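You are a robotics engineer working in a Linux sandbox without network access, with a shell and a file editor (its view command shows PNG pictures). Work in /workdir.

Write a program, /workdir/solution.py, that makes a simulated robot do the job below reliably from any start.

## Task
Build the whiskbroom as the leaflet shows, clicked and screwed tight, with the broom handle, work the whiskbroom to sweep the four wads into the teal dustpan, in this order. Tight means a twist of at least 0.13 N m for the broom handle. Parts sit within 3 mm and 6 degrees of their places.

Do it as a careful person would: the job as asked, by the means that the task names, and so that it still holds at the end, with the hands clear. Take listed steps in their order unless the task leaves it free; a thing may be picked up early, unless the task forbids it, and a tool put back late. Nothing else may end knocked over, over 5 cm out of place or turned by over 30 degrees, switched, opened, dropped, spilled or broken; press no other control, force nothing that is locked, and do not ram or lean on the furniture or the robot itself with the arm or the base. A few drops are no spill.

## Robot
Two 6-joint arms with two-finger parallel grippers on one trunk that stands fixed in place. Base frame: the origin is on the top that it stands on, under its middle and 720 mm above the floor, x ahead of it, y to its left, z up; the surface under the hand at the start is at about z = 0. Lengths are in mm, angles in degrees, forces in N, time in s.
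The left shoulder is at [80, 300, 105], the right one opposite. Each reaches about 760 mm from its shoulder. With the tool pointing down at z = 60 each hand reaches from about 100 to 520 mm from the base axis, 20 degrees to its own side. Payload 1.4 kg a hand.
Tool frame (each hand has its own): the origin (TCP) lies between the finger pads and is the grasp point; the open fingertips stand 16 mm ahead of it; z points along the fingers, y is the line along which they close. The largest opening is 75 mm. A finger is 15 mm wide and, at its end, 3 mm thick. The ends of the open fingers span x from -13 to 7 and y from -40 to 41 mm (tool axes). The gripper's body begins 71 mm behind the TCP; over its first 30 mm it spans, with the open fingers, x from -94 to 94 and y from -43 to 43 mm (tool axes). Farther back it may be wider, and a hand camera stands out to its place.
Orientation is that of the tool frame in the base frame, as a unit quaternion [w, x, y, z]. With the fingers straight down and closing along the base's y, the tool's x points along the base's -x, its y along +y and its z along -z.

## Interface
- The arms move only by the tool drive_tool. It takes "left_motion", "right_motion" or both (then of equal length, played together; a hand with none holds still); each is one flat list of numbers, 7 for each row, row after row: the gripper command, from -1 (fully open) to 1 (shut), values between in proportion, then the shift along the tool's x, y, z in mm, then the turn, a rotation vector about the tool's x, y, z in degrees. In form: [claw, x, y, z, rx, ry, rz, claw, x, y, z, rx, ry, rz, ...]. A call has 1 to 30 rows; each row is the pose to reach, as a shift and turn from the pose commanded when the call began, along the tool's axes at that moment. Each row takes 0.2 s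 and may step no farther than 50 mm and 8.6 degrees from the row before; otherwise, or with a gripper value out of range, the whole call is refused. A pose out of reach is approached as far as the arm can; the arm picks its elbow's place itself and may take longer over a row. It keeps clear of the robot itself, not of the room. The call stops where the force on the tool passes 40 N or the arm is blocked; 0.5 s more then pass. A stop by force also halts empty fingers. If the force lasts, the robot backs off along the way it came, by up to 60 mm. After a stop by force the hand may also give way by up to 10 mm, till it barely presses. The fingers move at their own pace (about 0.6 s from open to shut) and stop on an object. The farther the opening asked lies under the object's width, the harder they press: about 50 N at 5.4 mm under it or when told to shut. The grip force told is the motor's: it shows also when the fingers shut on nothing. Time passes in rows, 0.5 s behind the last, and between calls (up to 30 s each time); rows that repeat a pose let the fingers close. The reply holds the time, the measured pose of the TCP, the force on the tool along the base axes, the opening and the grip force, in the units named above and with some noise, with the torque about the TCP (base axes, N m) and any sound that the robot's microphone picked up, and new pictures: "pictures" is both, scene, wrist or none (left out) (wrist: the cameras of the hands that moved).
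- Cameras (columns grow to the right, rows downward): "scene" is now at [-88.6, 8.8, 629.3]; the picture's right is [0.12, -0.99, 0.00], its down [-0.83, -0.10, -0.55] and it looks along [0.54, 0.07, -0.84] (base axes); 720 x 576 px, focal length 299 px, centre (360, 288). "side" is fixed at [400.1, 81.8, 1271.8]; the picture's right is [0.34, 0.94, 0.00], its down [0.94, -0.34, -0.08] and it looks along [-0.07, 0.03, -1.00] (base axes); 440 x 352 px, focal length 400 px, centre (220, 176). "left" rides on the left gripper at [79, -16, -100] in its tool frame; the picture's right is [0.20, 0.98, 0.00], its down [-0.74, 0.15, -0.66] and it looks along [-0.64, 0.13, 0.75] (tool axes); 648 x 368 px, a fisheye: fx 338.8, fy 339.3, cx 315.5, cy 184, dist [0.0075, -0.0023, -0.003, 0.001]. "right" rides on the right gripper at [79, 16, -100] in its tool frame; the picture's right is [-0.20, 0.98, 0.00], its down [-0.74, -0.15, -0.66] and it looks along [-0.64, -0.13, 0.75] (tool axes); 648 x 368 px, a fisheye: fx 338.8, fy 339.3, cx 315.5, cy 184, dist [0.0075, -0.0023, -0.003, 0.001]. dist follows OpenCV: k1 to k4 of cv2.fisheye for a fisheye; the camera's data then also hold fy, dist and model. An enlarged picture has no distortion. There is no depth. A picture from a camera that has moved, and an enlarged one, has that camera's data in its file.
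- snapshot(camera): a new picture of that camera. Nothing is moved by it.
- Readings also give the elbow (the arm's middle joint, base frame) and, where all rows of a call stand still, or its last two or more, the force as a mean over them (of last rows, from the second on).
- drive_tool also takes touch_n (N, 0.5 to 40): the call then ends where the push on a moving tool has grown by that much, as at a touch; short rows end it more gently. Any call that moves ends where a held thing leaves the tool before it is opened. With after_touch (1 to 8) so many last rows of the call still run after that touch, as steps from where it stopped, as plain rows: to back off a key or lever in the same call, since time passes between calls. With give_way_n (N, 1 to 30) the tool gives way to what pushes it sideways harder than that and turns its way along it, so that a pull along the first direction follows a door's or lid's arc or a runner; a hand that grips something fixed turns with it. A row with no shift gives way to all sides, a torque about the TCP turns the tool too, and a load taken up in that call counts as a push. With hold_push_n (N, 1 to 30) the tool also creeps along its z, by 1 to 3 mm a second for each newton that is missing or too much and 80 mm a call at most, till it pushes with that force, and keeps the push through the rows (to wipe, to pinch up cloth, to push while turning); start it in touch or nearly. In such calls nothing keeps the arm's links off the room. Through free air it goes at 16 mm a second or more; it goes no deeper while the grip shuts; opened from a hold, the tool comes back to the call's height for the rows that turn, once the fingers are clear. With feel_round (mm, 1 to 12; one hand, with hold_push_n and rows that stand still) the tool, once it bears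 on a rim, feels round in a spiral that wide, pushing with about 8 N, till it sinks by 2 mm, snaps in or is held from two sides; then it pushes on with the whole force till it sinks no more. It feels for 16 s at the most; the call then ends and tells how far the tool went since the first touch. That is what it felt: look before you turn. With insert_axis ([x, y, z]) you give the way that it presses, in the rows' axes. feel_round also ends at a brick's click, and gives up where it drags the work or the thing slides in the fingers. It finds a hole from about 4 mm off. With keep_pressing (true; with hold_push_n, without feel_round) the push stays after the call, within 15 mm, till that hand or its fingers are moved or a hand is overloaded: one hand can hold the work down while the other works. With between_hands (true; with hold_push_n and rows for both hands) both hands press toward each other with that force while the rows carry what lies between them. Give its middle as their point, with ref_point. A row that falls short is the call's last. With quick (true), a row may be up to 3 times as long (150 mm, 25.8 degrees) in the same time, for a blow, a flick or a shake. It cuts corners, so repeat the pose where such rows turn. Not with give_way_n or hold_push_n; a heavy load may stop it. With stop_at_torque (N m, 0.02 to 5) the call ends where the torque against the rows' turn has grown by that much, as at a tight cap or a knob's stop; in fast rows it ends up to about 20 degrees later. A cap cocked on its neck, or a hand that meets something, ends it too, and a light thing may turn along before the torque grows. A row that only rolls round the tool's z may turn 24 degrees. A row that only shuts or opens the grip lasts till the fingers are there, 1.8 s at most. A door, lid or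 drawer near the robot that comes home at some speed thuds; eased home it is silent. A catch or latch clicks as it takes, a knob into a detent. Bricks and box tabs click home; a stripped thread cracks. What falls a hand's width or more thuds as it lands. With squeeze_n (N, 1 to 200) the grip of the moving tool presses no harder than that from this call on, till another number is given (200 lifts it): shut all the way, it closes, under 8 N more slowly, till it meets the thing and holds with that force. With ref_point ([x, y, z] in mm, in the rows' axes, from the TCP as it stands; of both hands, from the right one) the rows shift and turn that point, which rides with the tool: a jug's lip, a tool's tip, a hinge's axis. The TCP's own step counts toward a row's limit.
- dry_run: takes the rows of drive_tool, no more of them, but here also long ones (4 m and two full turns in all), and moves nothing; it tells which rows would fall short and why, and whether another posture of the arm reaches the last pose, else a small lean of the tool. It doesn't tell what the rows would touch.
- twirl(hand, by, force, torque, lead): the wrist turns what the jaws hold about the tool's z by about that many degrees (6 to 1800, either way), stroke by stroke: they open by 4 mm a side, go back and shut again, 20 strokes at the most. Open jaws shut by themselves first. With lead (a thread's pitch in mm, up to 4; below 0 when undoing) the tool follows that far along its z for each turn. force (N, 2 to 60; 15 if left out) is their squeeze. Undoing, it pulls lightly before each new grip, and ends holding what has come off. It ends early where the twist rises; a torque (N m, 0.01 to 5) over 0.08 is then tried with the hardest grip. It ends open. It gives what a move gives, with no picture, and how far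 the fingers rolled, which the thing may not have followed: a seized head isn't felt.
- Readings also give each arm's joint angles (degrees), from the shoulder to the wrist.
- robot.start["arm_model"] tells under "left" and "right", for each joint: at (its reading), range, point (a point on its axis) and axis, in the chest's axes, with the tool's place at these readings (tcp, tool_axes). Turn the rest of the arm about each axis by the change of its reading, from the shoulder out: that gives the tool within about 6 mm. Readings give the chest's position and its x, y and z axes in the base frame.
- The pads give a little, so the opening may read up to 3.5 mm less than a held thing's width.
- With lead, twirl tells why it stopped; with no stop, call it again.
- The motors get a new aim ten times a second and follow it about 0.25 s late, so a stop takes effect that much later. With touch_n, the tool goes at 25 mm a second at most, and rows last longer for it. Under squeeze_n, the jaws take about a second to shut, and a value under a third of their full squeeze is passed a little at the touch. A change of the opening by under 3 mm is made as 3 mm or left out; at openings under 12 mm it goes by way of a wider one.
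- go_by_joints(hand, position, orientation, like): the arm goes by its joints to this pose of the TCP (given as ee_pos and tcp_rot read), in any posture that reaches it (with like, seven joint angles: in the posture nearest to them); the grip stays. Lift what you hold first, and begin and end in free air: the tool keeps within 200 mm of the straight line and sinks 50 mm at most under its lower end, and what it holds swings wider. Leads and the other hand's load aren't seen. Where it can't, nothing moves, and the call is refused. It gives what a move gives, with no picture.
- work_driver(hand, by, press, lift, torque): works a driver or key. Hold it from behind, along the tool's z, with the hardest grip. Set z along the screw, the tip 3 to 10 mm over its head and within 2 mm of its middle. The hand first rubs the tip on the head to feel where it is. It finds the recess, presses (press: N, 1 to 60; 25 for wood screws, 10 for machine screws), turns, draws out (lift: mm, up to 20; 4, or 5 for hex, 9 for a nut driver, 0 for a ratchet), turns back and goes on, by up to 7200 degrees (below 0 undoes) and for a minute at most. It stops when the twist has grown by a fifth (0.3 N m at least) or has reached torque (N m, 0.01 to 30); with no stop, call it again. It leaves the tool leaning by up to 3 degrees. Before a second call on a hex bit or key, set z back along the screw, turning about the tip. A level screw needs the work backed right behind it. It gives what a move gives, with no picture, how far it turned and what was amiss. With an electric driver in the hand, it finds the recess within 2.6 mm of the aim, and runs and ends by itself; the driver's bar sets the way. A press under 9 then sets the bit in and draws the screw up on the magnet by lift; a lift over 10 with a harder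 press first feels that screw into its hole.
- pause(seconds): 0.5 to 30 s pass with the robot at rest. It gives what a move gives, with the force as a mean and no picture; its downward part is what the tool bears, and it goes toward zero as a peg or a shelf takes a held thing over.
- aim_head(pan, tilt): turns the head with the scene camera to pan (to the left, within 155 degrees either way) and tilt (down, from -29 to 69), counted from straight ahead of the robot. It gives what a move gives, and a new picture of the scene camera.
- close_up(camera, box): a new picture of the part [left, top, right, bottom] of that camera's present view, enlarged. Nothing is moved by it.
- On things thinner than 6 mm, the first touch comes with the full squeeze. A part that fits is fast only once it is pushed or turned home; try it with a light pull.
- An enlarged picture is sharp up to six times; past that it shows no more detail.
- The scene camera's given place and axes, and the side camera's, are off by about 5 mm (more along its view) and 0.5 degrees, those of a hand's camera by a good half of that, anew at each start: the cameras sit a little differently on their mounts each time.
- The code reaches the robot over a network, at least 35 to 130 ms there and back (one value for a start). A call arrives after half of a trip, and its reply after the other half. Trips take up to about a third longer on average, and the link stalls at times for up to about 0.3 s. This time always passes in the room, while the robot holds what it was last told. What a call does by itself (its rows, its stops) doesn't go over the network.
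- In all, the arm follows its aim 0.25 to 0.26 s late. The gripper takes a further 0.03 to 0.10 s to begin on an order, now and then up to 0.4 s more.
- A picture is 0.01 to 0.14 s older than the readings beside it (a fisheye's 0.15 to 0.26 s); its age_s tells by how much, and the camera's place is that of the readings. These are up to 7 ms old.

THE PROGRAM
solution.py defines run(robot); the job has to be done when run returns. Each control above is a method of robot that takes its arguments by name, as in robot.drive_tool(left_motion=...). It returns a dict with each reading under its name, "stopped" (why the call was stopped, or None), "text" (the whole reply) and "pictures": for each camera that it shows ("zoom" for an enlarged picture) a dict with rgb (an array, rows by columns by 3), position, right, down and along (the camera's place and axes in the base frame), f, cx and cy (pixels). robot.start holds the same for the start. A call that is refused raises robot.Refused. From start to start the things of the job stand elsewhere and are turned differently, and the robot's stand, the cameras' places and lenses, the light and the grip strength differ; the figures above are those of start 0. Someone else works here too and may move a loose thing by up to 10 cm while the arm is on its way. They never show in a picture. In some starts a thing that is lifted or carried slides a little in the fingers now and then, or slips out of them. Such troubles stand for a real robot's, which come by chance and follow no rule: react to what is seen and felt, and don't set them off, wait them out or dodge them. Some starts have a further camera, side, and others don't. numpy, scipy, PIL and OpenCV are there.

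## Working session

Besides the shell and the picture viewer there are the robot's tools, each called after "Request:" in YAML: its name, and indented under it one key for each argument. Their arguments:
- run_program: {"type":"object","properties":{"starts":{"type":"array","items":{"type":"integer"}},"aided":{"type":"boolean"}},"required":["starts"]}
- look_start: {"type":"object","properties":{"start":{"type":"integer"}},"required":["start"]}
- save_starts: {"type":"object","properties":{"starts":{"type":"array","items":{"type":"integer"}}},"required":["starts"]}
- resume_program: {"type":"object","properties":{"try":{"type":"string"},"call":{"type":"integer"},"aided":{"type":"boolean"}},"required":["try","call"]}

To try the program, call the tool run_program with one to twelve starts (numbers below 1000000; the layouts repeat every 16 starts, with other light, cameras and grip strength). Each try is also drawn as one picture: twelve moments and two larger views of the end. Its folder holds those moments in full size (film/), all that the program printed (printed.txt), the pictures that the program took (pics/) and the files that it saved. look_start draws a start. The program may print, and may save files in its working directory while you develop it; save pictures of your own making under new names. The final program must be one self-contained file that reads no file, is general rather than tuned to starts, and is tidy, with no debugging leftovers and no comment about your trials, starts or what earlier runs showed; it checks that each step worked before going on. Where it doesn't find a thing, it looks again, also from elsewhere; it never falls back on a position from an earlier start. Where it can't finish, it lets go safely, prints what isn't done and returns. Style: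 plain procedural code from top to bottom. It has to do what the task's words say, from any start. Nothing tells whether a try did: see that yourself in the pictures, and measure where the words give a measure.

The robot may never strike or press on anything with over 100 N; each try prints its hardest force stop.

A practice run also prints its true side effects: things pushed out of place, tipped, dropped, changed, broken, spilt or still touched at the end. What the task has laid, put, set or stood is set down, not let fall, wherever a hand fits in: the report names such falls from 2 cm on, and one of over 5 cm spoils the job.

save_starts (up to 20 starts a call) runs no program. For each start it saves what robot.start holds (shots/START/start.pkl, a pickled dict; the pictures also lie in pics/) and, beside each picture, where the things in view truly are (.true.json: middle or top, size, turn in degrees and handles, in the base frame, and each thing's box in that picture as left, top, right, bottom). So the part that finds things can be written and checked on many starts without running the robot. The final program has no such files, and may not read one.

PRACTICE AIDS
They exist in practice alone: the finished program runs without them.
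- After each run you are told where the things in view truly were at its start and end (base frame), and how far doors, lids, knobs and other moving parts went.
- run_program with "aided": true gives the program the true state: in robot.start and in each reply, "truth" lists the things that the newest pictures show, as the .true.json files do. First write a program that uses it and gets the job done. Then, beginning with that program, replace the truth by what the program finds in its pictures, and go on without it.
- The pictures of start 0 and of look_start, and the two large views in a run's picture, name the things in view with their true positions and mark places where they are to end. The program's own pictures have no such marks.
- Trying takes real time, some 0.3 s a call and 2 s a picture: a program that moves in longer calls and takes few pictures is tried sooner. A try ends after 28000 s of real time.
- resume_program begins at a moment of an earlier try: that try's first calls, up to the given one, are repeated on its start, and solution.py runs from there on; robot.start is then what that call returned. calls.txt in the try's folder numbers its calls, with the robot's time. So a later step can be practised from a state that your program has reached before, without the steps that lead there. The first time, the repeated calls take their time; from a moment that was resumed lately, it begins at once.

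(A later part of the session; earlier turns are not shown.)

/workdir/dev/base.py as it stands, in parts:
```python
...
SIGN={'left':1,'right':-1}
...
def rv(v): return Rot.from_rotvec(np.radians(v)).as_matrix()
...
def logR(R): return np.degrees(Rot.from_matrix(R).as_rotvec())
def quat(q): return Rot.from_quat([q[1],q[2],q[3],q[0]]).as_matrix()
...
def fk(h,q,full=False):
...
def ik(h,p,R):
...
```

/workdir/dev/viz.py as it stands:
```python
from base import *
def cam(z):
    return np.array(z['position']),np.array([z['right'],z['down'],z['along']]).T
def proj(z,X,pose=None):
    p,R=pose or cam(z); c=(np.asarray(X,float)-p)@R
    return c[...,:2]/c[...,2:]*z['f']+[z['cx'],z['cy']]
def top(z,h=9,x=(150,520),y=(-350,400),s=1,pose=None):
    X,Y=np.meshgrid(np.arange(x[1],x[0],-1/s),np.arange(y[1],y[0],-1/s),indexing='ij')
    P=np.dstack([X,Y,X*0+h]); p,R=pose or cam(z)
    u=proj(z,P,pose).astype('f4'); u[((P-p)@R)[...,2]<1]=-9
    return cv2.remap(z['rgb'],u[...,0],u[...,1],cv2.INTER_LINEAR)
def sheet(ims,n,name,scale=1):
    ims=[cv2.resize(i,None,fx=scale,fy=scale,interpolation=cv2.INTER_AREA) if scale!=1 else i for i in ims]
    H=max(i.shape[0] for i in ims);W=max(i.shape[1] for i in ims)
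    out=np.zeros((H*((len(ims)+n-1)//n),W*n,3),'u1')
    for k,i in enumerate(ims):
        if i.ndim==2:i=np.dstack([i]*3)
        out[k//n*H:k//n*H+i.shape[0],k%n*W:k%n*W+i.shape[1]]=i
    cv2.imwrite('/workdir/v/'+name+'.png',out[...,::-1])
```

View /workdir/v/a.png

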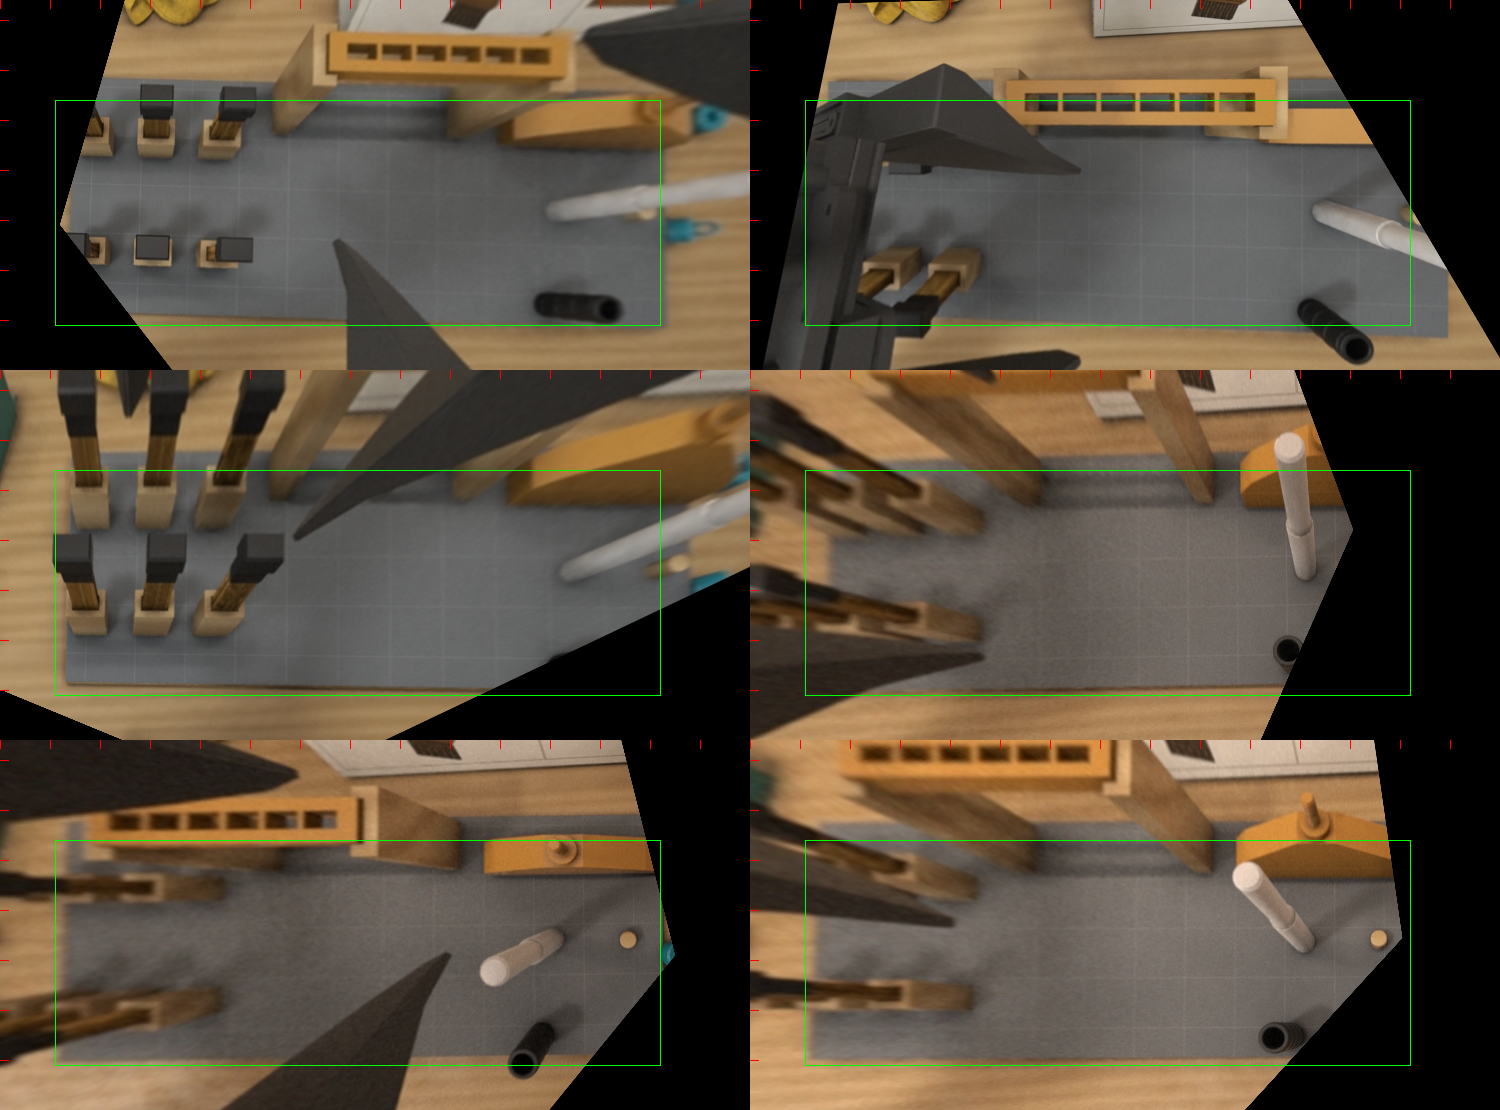

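```bash
cd /workdir/dev; cat > fit.py <<'E'
from viz import *
from scipy.spatial import ConvexHull
from scipy.optimize import least_squares
def hull(V):
    return np.unique(np.round(ConvexHull(V).equations,5),axis=0)
def boxv(c,s): return np.array([[c[0]+a*s[0]/2,c[1]+b*s[1]/2,c[2]+d*s[2]/2] for a in(-1,1) for b in(-1,1) for d in(-1,1)])
def span(eq,o,D):
    a=D@eq[:,:3].T; b=-(eq[:,:3]@o+eq[:,3]); a[np.abs(a)<1e-9]=1e-9
    t=b/a
    return np.where(a<0,t,-1e9).max(1),np.where(a>0,t,1e9).min(1)
def hidden(solids,o,X,eps=.6):
    D=X-o; L=np.linalg.norm(D,axis=1); D=D/L[:,None]; h=np.zeros(len(X),bool)
    for eq in solids:
        a,b=span(eq,o,D); h|=(np.minimum(b,L)-np.maximum(a,0)>eps)
    return h
def grip_solids(w,m=2):
    out=[hull(boxv([-44,0,-130],[104+m,100+m,140]))]
    for s in(-1,1):
        out.append(hull(np.array([[x,s*(w/2+y),z] for x,y,z in[(7+m,-m,16+m),(7+m,3+m,16+m),(-13,-m,16+m),(-13,3+m,16+m),(7+m,-m,-72),(7+m,30+m,-72),(7+m,30+m,-50),(-90,-m,-72),(-90,30,-72),(-90,-m,-50)]])))
    return out
def move_eq(eq,p,R):
    n=eq[:,:3]@R.T; return np.c_[n,eq[:,3]-n@p]
def rect(c,sx,sy):
    P=[[c[0]+a*sx/2,c[1]+b*sy/2,c[2]] for a,b in((-1,-1),(1,-1),(1,1),(-1,1))]
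    return [(P[i],P[(i+1)%4]) for i in range(4)]
G0=dict(x0=-210,x1=25,y0=-305,y1=295,gx=-35,gy=20,gp=50,zm=9,pitch=24.5,sl=21,sw=13,hx=26,hy=32,hz=40,tx=15,ty=21,tz=106,px=42,pi=79,po=96,pz=97,bl=176,bw=30)
TUFTS=[(x,y) for x in(-150,-40) for y in(155,215,275)]
def kit(g):
    g=type('G',(),g); S=[];K=[]
    def add(segs,k): S.extend(segs); K.extend([k]*len(segs))
    add(rect([(g.x0+g.x1)/2,(g.y0+g.y1)/2,g.zm],g.x1-g.x0,g.y1-g.y0),0)
    add([([g.gx+g.gp*i,-295,g.zm],[g.gx+g.gp*i,285,g.zm]) for i in range(-3,2)],1)
    add([([-205,g.gy+g.gp*i,g.zm],[20,g.gy+g.gp*i,g.zm]) for i in range(-6,6)],1)
    add(rect([0,0,101],g.bw,g.bl),2)
    for i in range(6): add(rect([0,(i-2.5)*g.pitch,101],g.sw,g.sl),3)
    for x,y in TUFTS:
        add(rect([x,y,g.hz],g.hx,g.hy),4)
        add([([x+a*g.hx/2,y+b*g.hy/2,11],[x+a*g.hx/2,y+b*g.hy/2,38]) for a in(-1,1) for b in(-1,1)],4)
    for s in(-1,1):
        add([([a*g.px/2,s*y,11],[a*g.px/2,s*y,85]) for a in(-1,1) for y in(g.pi,g.po)],5)
    return np.array(S,float),np.array(K)
def kit_solids(g):
    g=type('G',(),g)
    L=[(boxv([0,0,95],[g.bw,g.bl,12]),1.1),(boxv([-15,-213,32],[30,166,46]),1.1),(boxv([-95,-190,67],[21,21,115]),.1)]
    L+=[(boxv([0,s*(g.pi+g.po)/2,(9+g.pz)/2],[g.px,g.po-g.pi,g.pz-9]),.7) for s in(-1,1)]
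    for x,y in TUFTS: L+=[(boxv([x,y,(9+g.hz)/2],[g.hx,g.hy,g.hz-9]),.7),(boxv([x,y,60],[13,21,50]),.9),(boxv([x,y,95],[18,24,22]),0)]
    L+=[(boxv([(g.x0+g.x1)/2,(g.y0+g.y1)/2,g.zm-1],[g.x1-g.x0,g.y1-g.y0,2]),0),(boxv([-110,0,-5],[380,800,10]),.65)]
    return [hull(v) for v,c in L],np.array([c for v,c in L])
def warm(z):
    f=cv2.GaussianBlur(z['rgb'].astype('f4'),(0,0),1.5)+4
    return np.log(f[...,0]/f[...,2])
def samp(im,u):
    sh=u.shape[:-1]; u=u.reshape(-1,2).astype('f4'); n=len(u); m=-n%1000
    u=np.vstack([u,np.zeros((m,2),'f4')]).reshape(-1,1000,2)
    o=cv2.remap(im,u[...,0],u[...,1],cv2.INTER_LINEAR,borderMode=cv2.BORDER_REPLICATE)
    return o.reshape((-1,)+im.shape[2:])[:n].reshape(sh+im.shape[2:])
def rays(z,u,R):
    d=np.c_[(u-[z['cx'],z['cy']])/z['f'],np.ones(len(u))]@R.T
    return d/np.linalg.norm(d,axis=1)[:,None]
def coarse(z,pose,tool,solids,cls):
    p,R=pose; H,W=z['rgb'].shape[:2]
    u=np.mgrid[4:W:9,4:H:9].reshape(2,-1).T.astype(float)
    D=rays(z,u,R); free=~hidden([move_eq(e,*tool) for e in grip_solids(75)],p,p+D*400)
    w=warm(z); w=w-np.median(samp(w,u[~free])); ok=cv2.resize(free.reshape(-1,len(range(4,H,9))).T.astype('f4'),(W,H))
    for rng,st in((8,2),(2,.5)):
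        D=rays(z,u,R); T=np.full(len(u),1e9); C=np.zeros(len(u))
        for e,c in zip(solids,cls):
            a,b=span(e,p,D); m=(a<b)&(a>0)&(a<T); T[m]=a[m]; C[m]=c
        m=T<800; d=D[m]; C=C[m]; best=None
        a=np.arange(-rng,rng+.1,st); A=np.array(np.meshgrid(a,a,a)).reshape(3,-1).T
        Rs=R@Rot.from_rotvec(np.radians(A)).as_matrix(); c=np.einsum('nj,kji->kni',d,Rs)
        U=c[...,:2]/c[...,2:]*z['f']+[z['cx'],z['cy']]
        wt=samp(ok,U)*((U>0)&(U<[W,H])).all(-1); e=np.minimum(np.abs(samp(w,U)-C),.4)
        sc=((e*wt).sum(1)+.1*20)/(wt.sum(1)+20); R=Rs[sc.argmin()]
    return p,R
def find(z,pose,S,K,solids,W,step=14):
    p,R=pose; H,Wd=z['rgb'].shape[:2]; I=[];T=[]
    for i,(a,b) in enumerate(S):
        L=np.linalg.norm(b-a); dist=np.linalg.norm((a+b)/2-p); n=int(np.clip(L/dist*z['f']/step,1,60))
        I+=[i]*n; T+=list((np.arange(n)+.5)/n)
    I=np.array(I);T=np.array(T); X=S[I,0]+(S[I,1]-S[I,0])*T[:,None]; Dv=S[I,1]-S[I,0]; Dv/=np.linalg.norm(Dv,axis=1)[:,None]
    u=proj(z,X,pose); ok=(((X-p)@R)[:,2]>30)&((u>8)&(u<[Wd-8,H-8])).all(1)
    ok[ok]=~hidden(solids,p,X[ok]); I,T,X,Dv,u=I[ok],T[ok],X[ok],Dv[ok],u[ok]
    t=proj(z,X+Dv*.5,pose)-u; sc=np.linalg.norm(t,axis=1)*2; t/=np.linalg.norm(t,axis=1)[:,None]; n=t[:,::-1]*[1,-1]
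    half=np.minimum(step/2,np.linalg.norm(S[I,1]-S[I,0],axis=1)*sc*.35)
    s=np.arange(-W-3,W+3.1,.5); l=np.linspace(-1,1,9)
    U=u[:,None,None]+n[:,None,None]*s[None,:,None,None]+(t*half[:,None])[:,None,None]*l[None,None,:,None]
    if 'log' not in z: z['log']=np.log(cv2.GaussianBlur(z['rgb'].astype('f4'),(0,0),.7)+20)
    P=samp(z['log'],U-.5).mean(2)
    edge=np.linalg.norm(P[:,8:-4]-P[:,4:-8],axis=2); g=P.mean(2)
    ridge=np.minimum(g[:,6:-6]-g[:,1:-11],g[:,6:-6]-g[:,11:-1]); r=np.where((K[I]==1)[:,None],ridge,edge)
    s=s[6:-6]; k=(r*(1-.4*(s/W)**2)).argmax(1); k=np.clip(k,1,len(s)-2); j=np.arange(len(k))
    a,b,c=r[j,k-1],r[j,k],r[j,k+1]; off=s[k]+.5*np.clip(.5*(a-c)/np.minimum(a-2*b+c,-1e-9),-1,1)
    ok=(b>np.where(K[I]==1,.012,.07))&(b>=a)&(b>=c)&~((K[I]==1)&(b>.15))
    return dict(I=I[ok],T=T[ok],n=n[ok],u=(u+n*off[:,None])[ok],N=len(I))
def resid(z,pose,S,m):
    X=S[m['I'],0]+(S[m['I'],1]-S[m['I'],0])*m['T'][:,None]
    return ((proj(z,X,pose)-m['u'])*m['n']).sum(1)
def bump(pose,x): return pose[0]+x[:3],rv(x[3:6])@pose[1]
def refine(z,pose,tool0,S,K,solids,Ws=(10,7,5,3,2)):
    p0,R0=cam(z); p0=p0-KO
    for W in Ws:
        dR=pose[1]@R0.T; tool=(pose[0]+dR@(tool0[0]-p0),dR@tool0[1])
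        m=find(z,pose,S,K,solids+[move_eq(e,*tool) for e in grip_solids(75)],W)
        x=least_squares(lambda x:np.r_[resid(z,bump(pose,x),S,m),(pose[0]+x[:3]-p0)/20],np.zeros(6),loss='cauchy',f_scale=W/4).x
        pose=bump(pose,x)
    return pose,m
def draw(z,pose,S,m=None,s=1):
    im=cv2.resize(z['rgb'],None,fx=s,fy=s,interpolation=cv2.INTER_CUBIC)
    for a,b in S:
        X=np.linspace(a,b,int(np.linalg.norm(a-b)/3)+2); X=X[((X-pose[0])@pose[1])[:,2]>20]
        for u in proj(z,X,pose)*s:
            if 0<=u[0]<im.shape[1] and 0<=u[1]<im.shape[0]: im[int(u[1]),int(u[0])]=(0,255,0)
    if m:
        for u in m['u']*s: cv2.circle(im,tuple(u.astype(int)),1,(255,0,0),-1)
    return im
KO=np.array([415,40,0.])
E
cat > t2.py <<'E'
from fit import *
LOG,pics=pickle.load(open('../runs/006_start7/data.pkl','rb'))
S,K=kit(G0); so,cl=kit_solids(G0); ims=[]
for i in (0,3,8,33):
    h,li,z=pics[i]; r=LOG[li]; tool=(np.array(r[h+'_ee_pos'])-KO,quat(r[h+'_tcp_rot']))
    p,R=cam(z); pose=coarse(z,(p-KO,R),tool,so,cl); print(logR(pose[1]@R.T))
    pose,m=refine(z,pose,tool,S,K,so); print('  ',pose[0]+KO-p,logR(pose[1]@R.T),len(m['I']),m['N'],np.median(np.abs(resid(z,pose,S,m))))
    ims.append(draw(z,pose,S,m))
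sheet(ims,2,'a')
E
time python3 t2.py
```

```text
[1.  0.5 1.8]
   [-4.5 -2.5 11.6] [0.6 0.5 1.8] 127 343 0.3551435071831529
[ 1.8 -1.8 -0.4]
   [ 12.2 -20.9  -6.3] [ 3.8  2.  -0.2] 168 322 0.5469952628253156
[0.3 0.4 1.1]
   [-10.9  -5.9  10.5] [1.7 0.1 1.2] 107 295 0.4444376171287628
[-1.9  0.6 -1.5]
   [-12.7  -5.2   1.9] [-0.5 -1.3 -0.8] 137 319 0.24002705304003344
real	0m3.259s
user	0m2.834s
sys	0m0.521s
```

View /workdir/v/a.png

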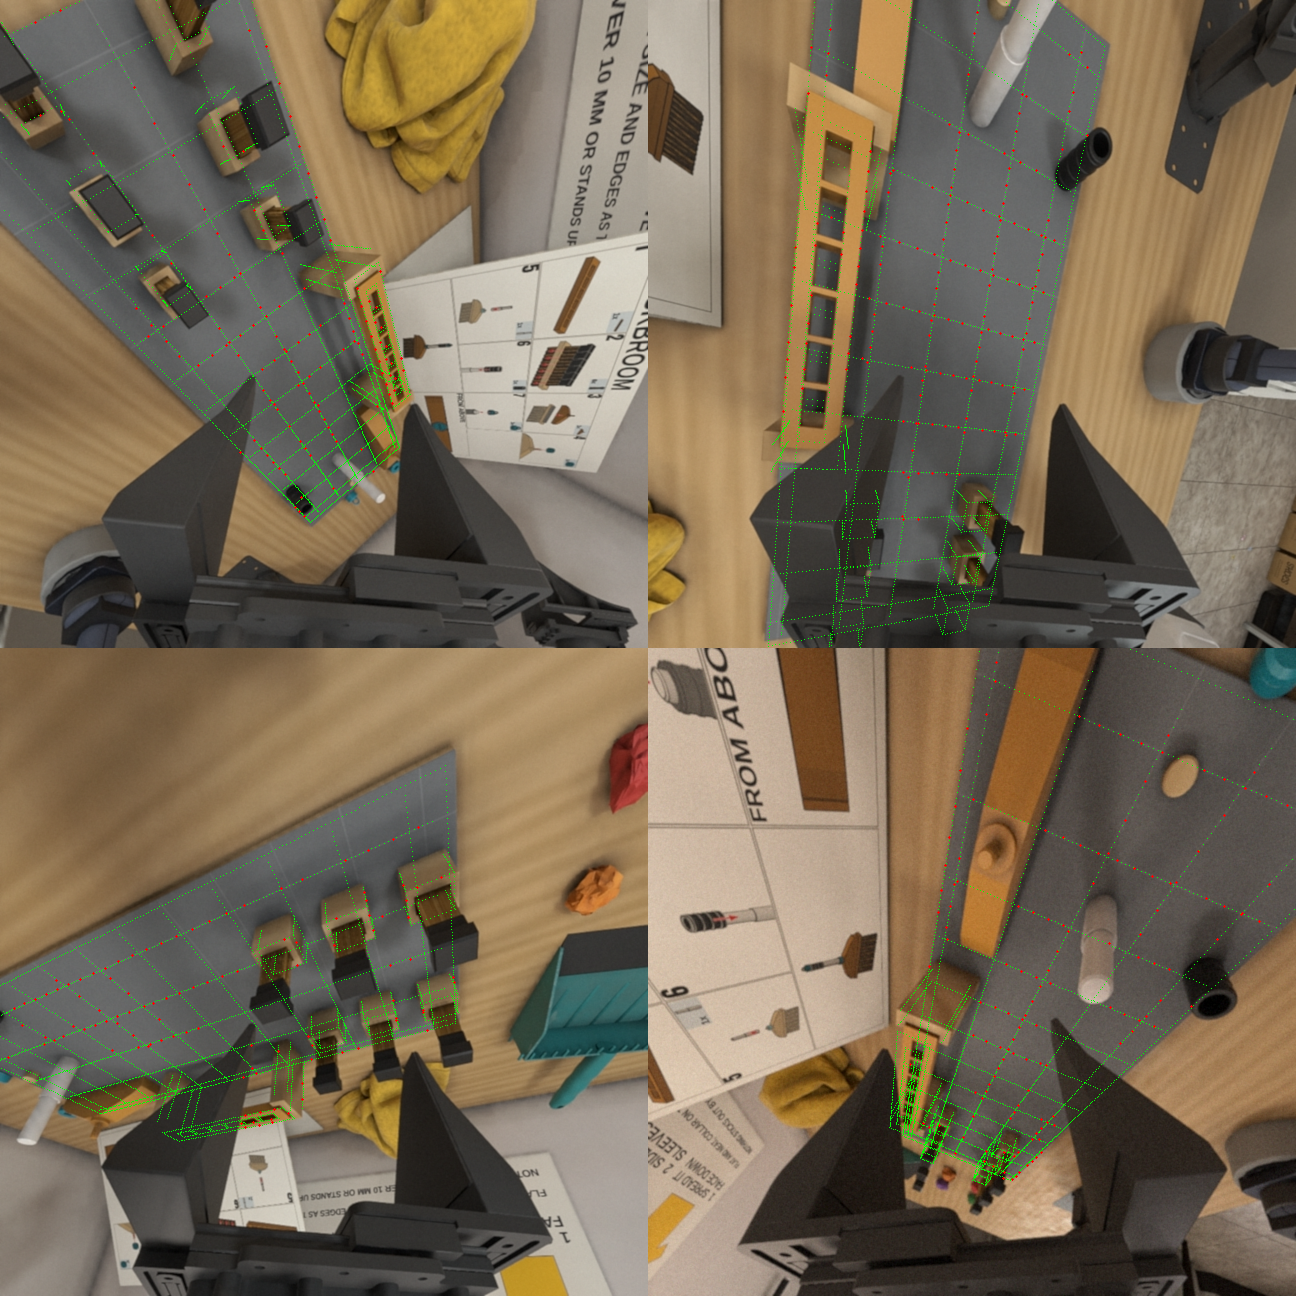

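```bash
cd /workdir/dev; cat > t3.py <<'E'
from fit import *
LOG,pics=pickle.load(open('../runs/006_start7/data.pkl','rb'))
S,K=kit(G0); so,cl=kit_solids(G0); out=[]
for i in range(60):
    h,li,z=pics[i]; r=LOG[li]; tool=(np.array(r[h+'_ee_pos'])-KO,quat(r[h+'_tcp_rot']))
    p,R=cam(z); pose=coarse(z,(p-KO,R),tool,so,cl)
    pose,m=refine(z,pose,tool,S[K==1],K[K==1],so,Ws=(14,14,10,7,5,3,2))
    e=np.abs(resid(z,pose,S[K==1],m)); q=(e<.6).sum()/m['N']
    if q>.55: out.append((i,pose)); print(i,pose[0]+KO-p,logR(pose[1]@R.T),len(m['I']),m['N'],round(q,2))
pickle.dump(out,open('poses0.pkl','wb'))
E
python3 t3.py
```

```text
0 [-16.3  -3.8   1.8] [ 0.3 -1.8  1.7] 121 209 0.57
1 [  0.9 -12.9  -2.6] [ 2.5 -0.2  1. ] 138 194 0.71
2 [ -0.2 -13.1  -0.1] [1.9 1.7 0.4] 151 204 0.74
3 [ -0.1 -16.4  -4.9] [ 3.  -0.2  0.2] 172 213 0.8
4 [-9.8 -0.1  2.2] [ 2.  -0.6  1.7] 154 221 0.69
5 [-14.2  -7.4   4.6] [ 1.4 -1.2  1.1] 97 175 0.55
6 [-15.9  -8.9   3.2] [-0.1 -2.8  0.6] 153 188 0.79
7 [-13.3  -3.    4.5] [ 1.4 -1.1  1.8] 135 187 0.71
8 [-13.  -14.8   1.2] [ 1.7 -1.1  1.3] 103 176 0.57
9 [ -5.9 -18.3  -0.6] [ 2.4 -0.9  1.6] 157 222 0.69
10 [-11.1  -1.9   3.6] [ 1.1 -1.5  1.9] 176 220 0.79
11 [-11.4 -20.3  -3.3] [ 1.4 -2.3  1.6] 150 217 0.68
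12 [ -3.  -17.5  -0.9] [ 2.4 -0.4  1.8] 142 201 0.71
13 [ -3.7 -15.4   2.2] [ 0.8 -1.7  1.8] 130 184 0.71
14 [ -8.7 -19.4  -1.7] [ 1.3 -1.7  2.4] 135 189 0.7
15 [ -8.9 -19.6  -0. ] [ 1.8 -1.4  2.2] 145 186 0.77
16 [-10.1  -1.2   1.9] [ 1.  -0.9  2.1] 142 196 0.71
17 [ -4.4 -20.1  -4.8] [ 2.4 -2.2  0.9] 139 193 0.72
18 [-13.5  -4.2   1.7] [ 1.3 -0.4  1.7] 115 202 0.56
19 [-13.4  -3.5   2.4] [ 0.4 -1.4  1.5] 139 210 0.65
20 [-11.7 -19.   -0.1] [ 2.2 -1.5  1.3] 185 253 0.73
22 [-14.   -2.9   1.3] [ 0.4 -1.3  1.7] 132 202 0.65
23 [-10.1 -19.8  -1.2] [ 2.3 -1.5  1.4] 144 190 0.75
24 [ -3.  -16.   -0.6] [ 1.7 -1.2  2. ] 132 191 0.69
25 [ -3.2 -17.8   0. ] [2.5 0.1 1.5] 142 208 0.68
26 [ -4.6 -16.6  -0.7] [ 2.3 -0.5  1.5] 95 163 0.58
28 [-11.2  -4.4   7.1] [ 0.7 -2.2  1.4] 159 223 0.71
30 [-8.6 -2.6 -3.4] [ 0.2 -1.9 -0.6] 152 232 0.63
32 [-14.8  -7.1   0. ] [ 0.5 -1.5 -1. ] 158 224 0.69
34 [-14.3  -3.2   0.4] [-0.1 -1.6 -0.6] 127 213 0.57
37 [-13.6  -3.7  -1.1] [-0.  -1.5 -0.7] 133 209 0.61
38 [-14.6  -7.6   2.1] [ 0.2 -1.4 -0.7] 130 209 0.61
39 [-14.9  -5.3  -1.4] [ 0.5 -1.7 -0.6] 139 211 0.64
40 [-13.9  -4.8  -2.6] [ 0.7 -1.5 -0.6] 124 179 0.68
41 [-8.4 -4.5 -1.2] [-0.4 -1.5 -0.5] 121 209 0.56
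42 [-15.6  -6.3  -0.2] [ 0.4 -1.6 -0.8] 134 212 0.61
44 [-7.4 -8.  -2.9] [-1.1 -1.2 -0.4] 140 201 0.67
46 [-13.7  -4.4  -0.3] [ 0.1 -1.4 -0.9] 124 215 0.56
48 [-7.  -6.5 -1.6] [-1.2 -1.  -0.5] 124 196 0.59
49 [-9.4 -3.2 -4.9] [-0.6 -1.7 -0.7] 145 199 0.68
50 [-13.4  -2.4  -1.9] [ 0.4 -1.5 -0.9] 110 183 0.58
53 [-11.5  -7.1   1.8] [-0.1 -1.2 -0.9] 96 163 0.56
55 [-8.6 -4.8 -1.8] [-0.5 -1.4 -0.3] 139 220 0.6
56 [-8.9 -8.1 -1.8] [-1.  -0.9 -0.4] 104 181 0.55
58 [-10.   -3.2  -1.9] [-0.7 -1.4 -0.5] 116 189 0.59
```

```bash
cd /workdir/dev; cat > t4.py <<'E'
from fit import *
LOG,pics=pickle.load(open('../runs/006_start7/data.pkl','rb'))
out=pickle.load(open('poses0.pkl','rb'))
def med(h,x,y,s,ticks=10):
    A=np.array([top(pics[i][2],h,x,y,s,pose) for i,pose in out]).astype('f4'); A[A.sum(-1)==0]=np.nan
    t=np.nan_to_num(np.nanmedian(A,0)).astype('u1')
    for v in range(-400,400,ticks):
        L=12 if v%50==0 else 5
        cv2.line(t,(0,int((x[1]-v)*s)),(L,int((x[1]-v)*s)),(255,0,0)); cv2.line(t,(int((y[1]-v)*s),0),(int((y[1]-v)*s),L),(255,0,0))
        if v%50==0:
            cv2.putText(t,str(v),(14,int((x[1]-v)*s)+4),0,.4,(255,255,0)); cv2.putText(t,str(v),(int((y[1]-v)*s)-10,24),0,.4,(255,255,0))
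    return t
a=med(9,(-230,60),(-330,330),2); b=med(101,(-50,40),(-110,110),6)
cv2.imwrite('../v/a.png',np.vstack([a,b])[...,::-1])
E
python3 t4.py 2>/dev/null
```

```text
(no output)
```

View /workdir/v/a.png

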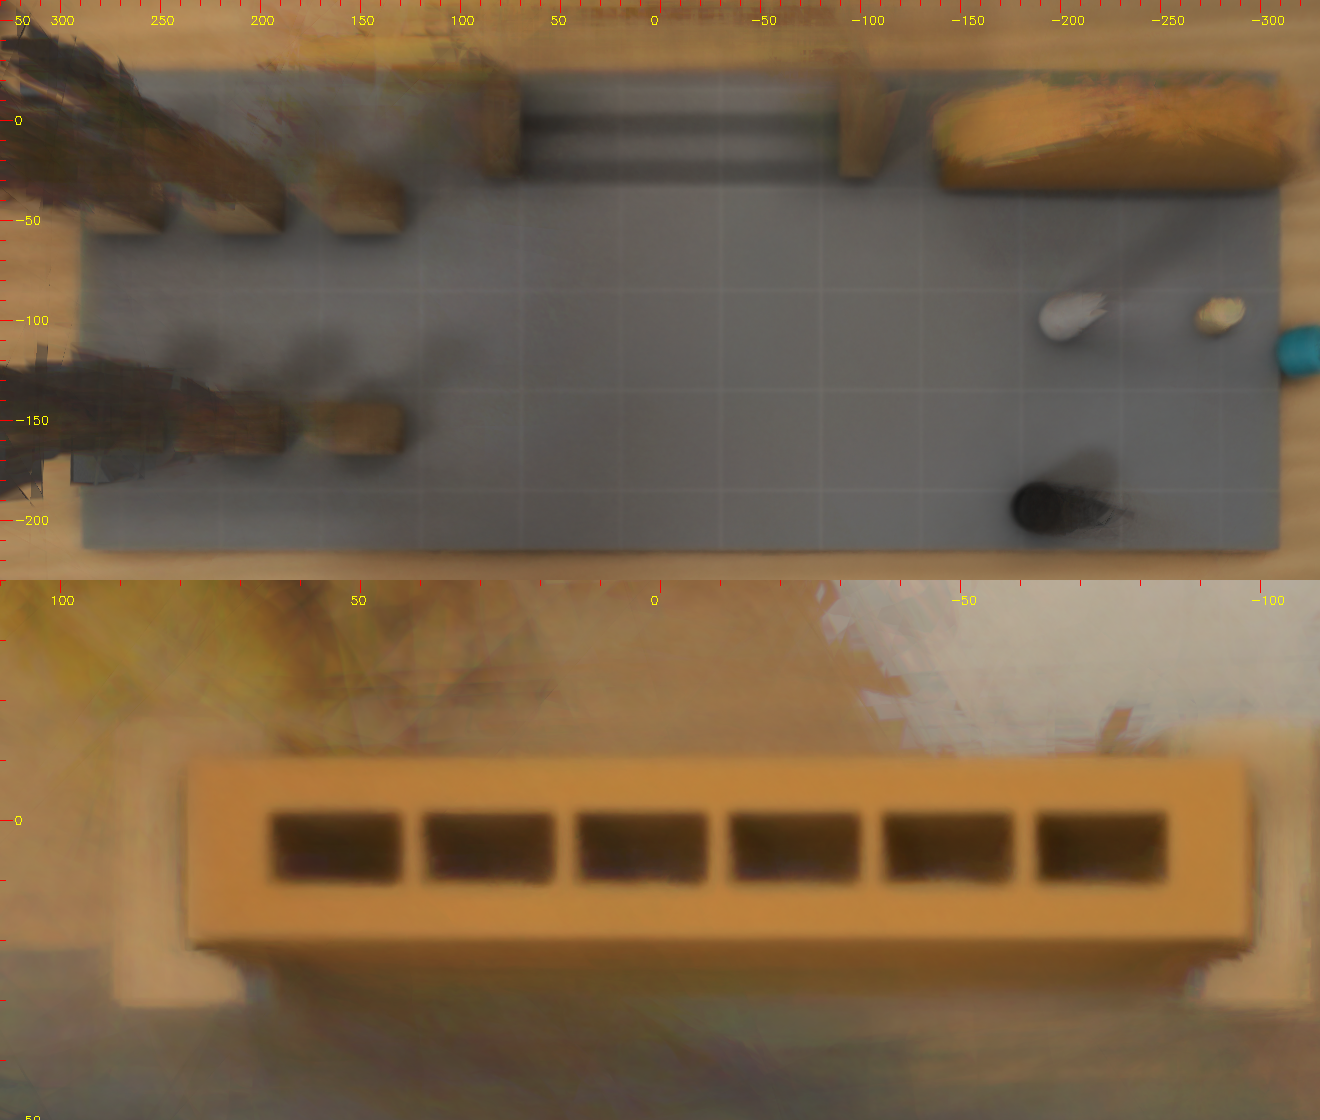

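```bash
cd /workdir/dev; sed -i 's/^G0=.*/G0=dict(x0=-210,x1=30,y0=-300,y1=300,gx=-30.4,gy=30,gp=50,zm=9,pitch=25.5,sl=22,sw=12,hx=25,hy=33,hz=40,px=50,pi=79,po=100,pz=97,bl=176,bw=30)/' fit.py; cat > t5.py <<'E'
from fit import *
import fit
np.set_printoptions(precision=2)
D=[]
for run in('006_start7','006_start23'):
    LOG,pics=pickle.load(open(f'../runs/{run}/data.pkl','rb'))
    S,K=kit(G0); so,cl=kit_solids(G0)
    for i in range(60):
        h,li,z=pics[i]; r=LOG[li]; tool=(np.array(r[h+'_ee_pos'])-KO,quat(r[h+'_tcp_rot']))
        p,R=cam(z); pose=coarse(z,(p-KO,R),tool,so,cl)
        pose,m=refine(z,pose,tool,S,K,so,Ws=(12,10,7,5,3,2))
        z.pop('log')
        D.append(dict(run=run,h=h,z=z,tool=tool,pose=pose,m=m,r=r))
g=dict(G0)
for it in range(3):
    keys=[k for k in g if k not in('gp','bl','bw','pz')]; S,K=kit(g); so,cl=kit_solids(g)
    dS=[kit({**g,k:g[k]+.01})[0] for k in keys]; H=np.eye(len(keys))*.1; b=np.zeros(len(keys))
    for d in D:
        z=d['z']; d['pose'],d['m']=refine(z,d['pose'],d['tool'],S,K,so,Ws=(4,2.5)); z.pop('log')
        e=resid(z,d['pose'],S,d['m']); d['q']=(np.abs(e)<.6).sum()/d['m']['N']
        if d['q']<.5: continue
        A=np.array([(resid(z,d['pose'],s,d['m'])-e)/.01 for s in dS]).T
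        B=np.array([(resid(z,bump(d['pose'],x*.01),S,d['m'])-e)/.01 for x in np.eye(6)]).T
        w=1/np.sqrt(1+(e/.4)**2); A*=w[:,None];B*=w[:,None]; A-=B@np.linalg.lstsq(B,A,rcond=None)[0]
        H+=A.T@A; b-=A.T@(e*w)
    dx=np.linalg.solve(H,b)
    for k,v in zip(keys,dx): g[k]=round(g[k]+v,2)
    print({k:float(v) for k,v in g.items()},sum(d['q']>.5 for d in D))
print([round(float(d['q']),2) for d in D])
for d in D: d['z'].pop('rgb')
pickle.dump(D,open('poses1.pkl','wb'))
E
time python3 t5.py
```

```text
{'x0': -209.89, 'x1': 29.71, 'y0': -299.57, 'y1': 299.81, 'gx': -30.4, 'gy': 29.78, 'gp': 50.0, 'zm': 9.24, 'pitch': 25.5, 'sl': 21.79, 'sw': 11.88, 'hx': 24.54, 'hy': 33.23, 'hz': 41.39, 'px': 49.27, 'pi': 79.59, 'po': 99.46, 'pz': 97.0, 'bl': 176.0, 'bw': 30.0} 116
{'x0': -209.84, 'x1': 29.64, 'y0': -299.52, 'y1': 299.72, 'gx': -30.39, 'gy': 29.66, 'gp': 50.0, 'zm': 9.3, 'pitch': 25.5, 'sl': 21.72, 'sw': 11.83, 'hx': 24.19, 'hy': 33.42, 'hz': 42.86, 'px': 48.41, 'pi': 80.12, 'po': 98.68, 'pz': 97.0, 'bl': 176.0, 'bw': 30.0} 119
{'x0': -209.82, 'x1': 29.63, 'y0': -299.51, 'y1': 299.67, 'gx': -30.39, 'gy': 29.59, 'gp': 50.0, 'zm': 9.31, 'pitch': 25.5, 'sl': 21.68, 'sw': 11.8, 'hx': 23.97, 'hy': 33.62, 'hz': 43.99, 'px': 48.04, 'pi': 80.19, 'po': 98.12, 'pz': 97.0, 'bl': 176.0, 'bw': 30.0} 120
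[0.61, 0.76, 0.73, 0.8, 0.68, 0.61, 0.73, 0.67, 0.58, 0.67, 0.77, 0.65, 0.72, 0.75, 0.65, 0.72, 0.72, 0.72, 0.62, 0.67, 0.74, 0.58, 0.68, 0.75, 0.71, 0.71, 0.66, 0.63, 0.75, 0.53, 0.61, 0.59, 0.76, 0.52, 0.62, 0.58, 0.58, 0.62, 0.66, 0.66, 0.66, 0.58, 0.67, 0.56, 0.69, 0.52, 0.61, 0.57, 0.69, 0.72, 0.59, 0.56, 0.6, 0.62, 0.56, 0.58, 0.58, 0.57, 0.61, 0.51, 0.74, 0.87, 0.8, 0.85, 0.73, 0.7, 0.79, 0.73, 0.72, 0.71, 0.82, 0.71, 0.77, 0.77, 0.75, 0.73, 0.78, 0.77, 0.72, 0.78, 0.79, 0.72, 0.8, 0.83, 0.77, 0.78, 0.74, 0.7, 0.8, 0.7, 0.73, 0.66, 0.84, 0.62, 0.74, 0.71, 0.69, 0.77, 0.76, 0.79, 0.8, 0.63, 0.78, 0.67, 0.79, 0.7, 0.73, 0.79, 0.78, 0.8, 0.72, 0.69, 0.66, 0.8, 0.65, 0.74, 0.69, 0.73, 0.75, 0.66]
real	1m13.684s
user	1m12.440s
sys	0m4.184s
```

```bash
cd /workdir/dev; cat > t6.py <<'E'
from fit import *
np.set_printoptions(precision=2)
D=pickle.load(open('poses1.pkl','rb'))
MASS=[0,1.47,.98,.47,.4,.37]
def torque(h,q):
    p,R,P,A=fk(h,q,True)
    C=[P[0],(P[1]+P[2])/2,(P[2]+P[3])/2,P[4]*.7+P[3]*.3,P[4]+R@[0,0,10],P[4]+R@[5,0,90]]; M=[0,1.47,.98,.47,.4,.7]
    return np.array([sum(A[i]@np.cross(C[j]-P[i],[0,0,-9.81*M[j]]) for j in range(i,6)) for i in range(6)])/1000
for run in('006_start7','006_start23'):
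  for h in SIGN:
    E=[d for d in D if d['run']==run and d['h']==h]
    rows=[]
    for d in E:
        r=d['r']; tp,tR=d['tool']; tp=tp+KO; q=ik(h,tp,tR); cp,cR=cam(d['z']); d['q']=q
        d['mount']=(tR.T@(cp-tp),tR.T@cR); d['tau']=torque(h,q); d['lag']=ik(h,*r['cmd'][h])-q
        p,R,P,A=fk(h,q,True); J=np.vstack([np.cross(A,cp-P).T*np.pi/180,A.T])
        M=np.zeros((6,6)); M[:3,:3]=tR; M[3:,3:]=tR
        e=np.r_[d['pose'][0]+KO-cp,logR(d['pose'][1]@cR.T)]
        rows.append((e,J,M,d['tau'],d['lag']))
    Wt=np.array([1,1,1,4,4,4])
    for name,F in (('off',lambda e,J,M,t,l:[J,M]),('+grav',lambda e,J,M,t,l:[J,M,(J*t)[:,1:]]),('+lag',lambda e,J,M,t,l:[J,M,(J*t)[:,1:],J*np.tanh(l/.2)])):
        A=np.vstack([np.hstack(F(*r))*Wt[:,None] for r in rows]); b=np.concatenate([r[0]*Wt for r in rows])
        pr=np.r_[[.2]*6,[.3]*3,[2]*3,[.1]*(A.shape[1]-12)]
        x=np.linalg.lstsq(np.vstack([A,np.diag(pr)]),np.r_[b,pr*0],rcond=None)[0]; res=(b-A@x).reshape(-1,6)/Wt
        print(run,h,name,'rms',res.std(0),'off',x[:6],'mnt',x[6:12],x[12:17],x[17:])
    print(np.array([d['mount'][0] for d in E]).std(0),np.array([d['tau'] for d in E]).mean(0),np.array([d['tau'] for d in E]).std(0))
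E
python3 t6.py
```

```text
006_start7 left off rms [1.21 0.88 1.06 0.3  0.19 0.23] off [ 1.31 -0.35  0.97 -0.84  2.92  2.19] mnt [ 3.03 -4.74 -4.5   0.2  -0.4   0.16] [] []
006_start7 left +grav rms [0.94 1.04 0.85 0.23 0.18 0.22] off [ 1.31 -0.66 -0.71 -0.8   2.94  2.19] mnt [ 2.91 -4.68 -3.83  0.22 -0.46  0.15] [ 0.07  0.27  0.26 -0.4   8.83] []
006_start7 left +lag rms [0.97 0.97 0.83 0.22 0.19 0.16] off [ 1.3  -0.65 -0.61 -0.86  2.97  2.23] mnt [ 2.92 -4.68 -3.88  0.23 -0.44  0.15] [ 0.07  0.26  0.33 -0.57  4.34] [ 0.1   0.03  0.05  0.04 -0.08 -0.13]
[0.42 0.44 0.19] [ 0.    4.44  5.45  0.51  0.09 -0.  ] [0.   1.86 0.28 0.33 0.22 0.01]
006_start7 right off rms [1.3  1.55 2.1  0.28 0.36 0.17] off [ 1.49 -1.23  1.76 -2.21  1.55  1.83] mnt [-2.05  1.56 -2.79 -0.41  0.06 -0.03] [] []
006_start7 right +grav rms [0.87 1.77 1.44 0.28 0.36 0.19] off [ 1.48 -1.92  3.   -2.21  1.63  1.83] mnt [-2.2   1.62 -2.43 -0.35 -0.11 -0.04] [ 0.15 -0.25  0.46 -0.5   7.37] []
006_start7 right +lag rms [0.86 1.76 1.43 0.28 0.34 0.15] off [ 1.51 -2.01  3.27 -2.27  1.7   1.86] mnt [-2.2   1.64 -2.64 -0.36 -0.15 -0.04] [ 0.16 -0.29  0.48 -0.88  2.66] [-0.06 -0.12 -0.04 -0.02 -0.1  -0.11]
[0.2  0.24 0.16] [ 0.    4.97  5.32  0.4   0.12 -0.  ] [0.   1.82 0.17 0.23 0.22 0.01]
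006_start23 left off rms [1.   0.71 0.93 0.26 0.15 0.21] off [ 1.2  -0.24  0.83 -0.75  2.83  2.  ] mnt [ 3.62  1.6  -4.24  0.06 -0.21 -0.11] [] []
006_start23 left +grav rms [0.75 0.83 0.7  0.21 0.13 0.21] off [ 1.2  -0.54 -1.27 -0.69  2.85  2.  ] mnt [ 3.5   1.66 -3.67  0.07 -0.25 -0.12] [ 0.07  0.36  0.17 -0.32  6.39] []
006_start23 left +lag rms [0.77 0.78 0.7  0.2  0.14 0.14] off [ 1.21 -0.51 -1.21 -0.78  2.87  2.03] mnt [ 3.59  1.62 -3.91  0.09 -0.23 -0.12] [ 0.07  0.35  0.23 -0.46  1.56] [-0.03 -0.01 -0.03  0.02 -0.09 -0.15]
[0.38 0.32 0.21] [ 0.    4.45  5.45  0.51  0.09 -0.  ] [0.   1.86 0.28 0.33 0.22 0.01]
006_start23 right off rms [1.31 1.61 2.06 0.29 0.37 0.21] off [ 1.49 -1.25  1.82 -2.22  1.55  2.04] mnt [ 0.94  0.34 -3.44 -0.22  0.01  0.06] [] []
006_start23 right +grav rms [0.83 1.83 1.44 0.29 0.36 0.22] off [ 1.48 -1.91  2.93 -2.23  1.59  2.03] mnt [ 0.83  0.42 -2.98 -0.16 -0.11  0.06] [ 0.14 -0.24  0.56 -0.24 10.08] []
006_start23 right +lag rms [0.82 1.79 1.47 0.28 0.35 0.16] off [ 1.5  -1.84  3.86 -2.25  1.66  2.04] mnt [ 0.81  0.41 -3.03 -0.16 -0.14  0.06] [ 0.12 -0.41  0.6  -0.74  2.9 ] [-0.02  0.1   0.03 -0.04 -0.13 -0.19]
[0.28 0.27 0.19] [ 0.    4.95  5.32  0.4   0.12 -0.  ] [0.   1.81 0.17 0.23 0.22 0.01]
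```

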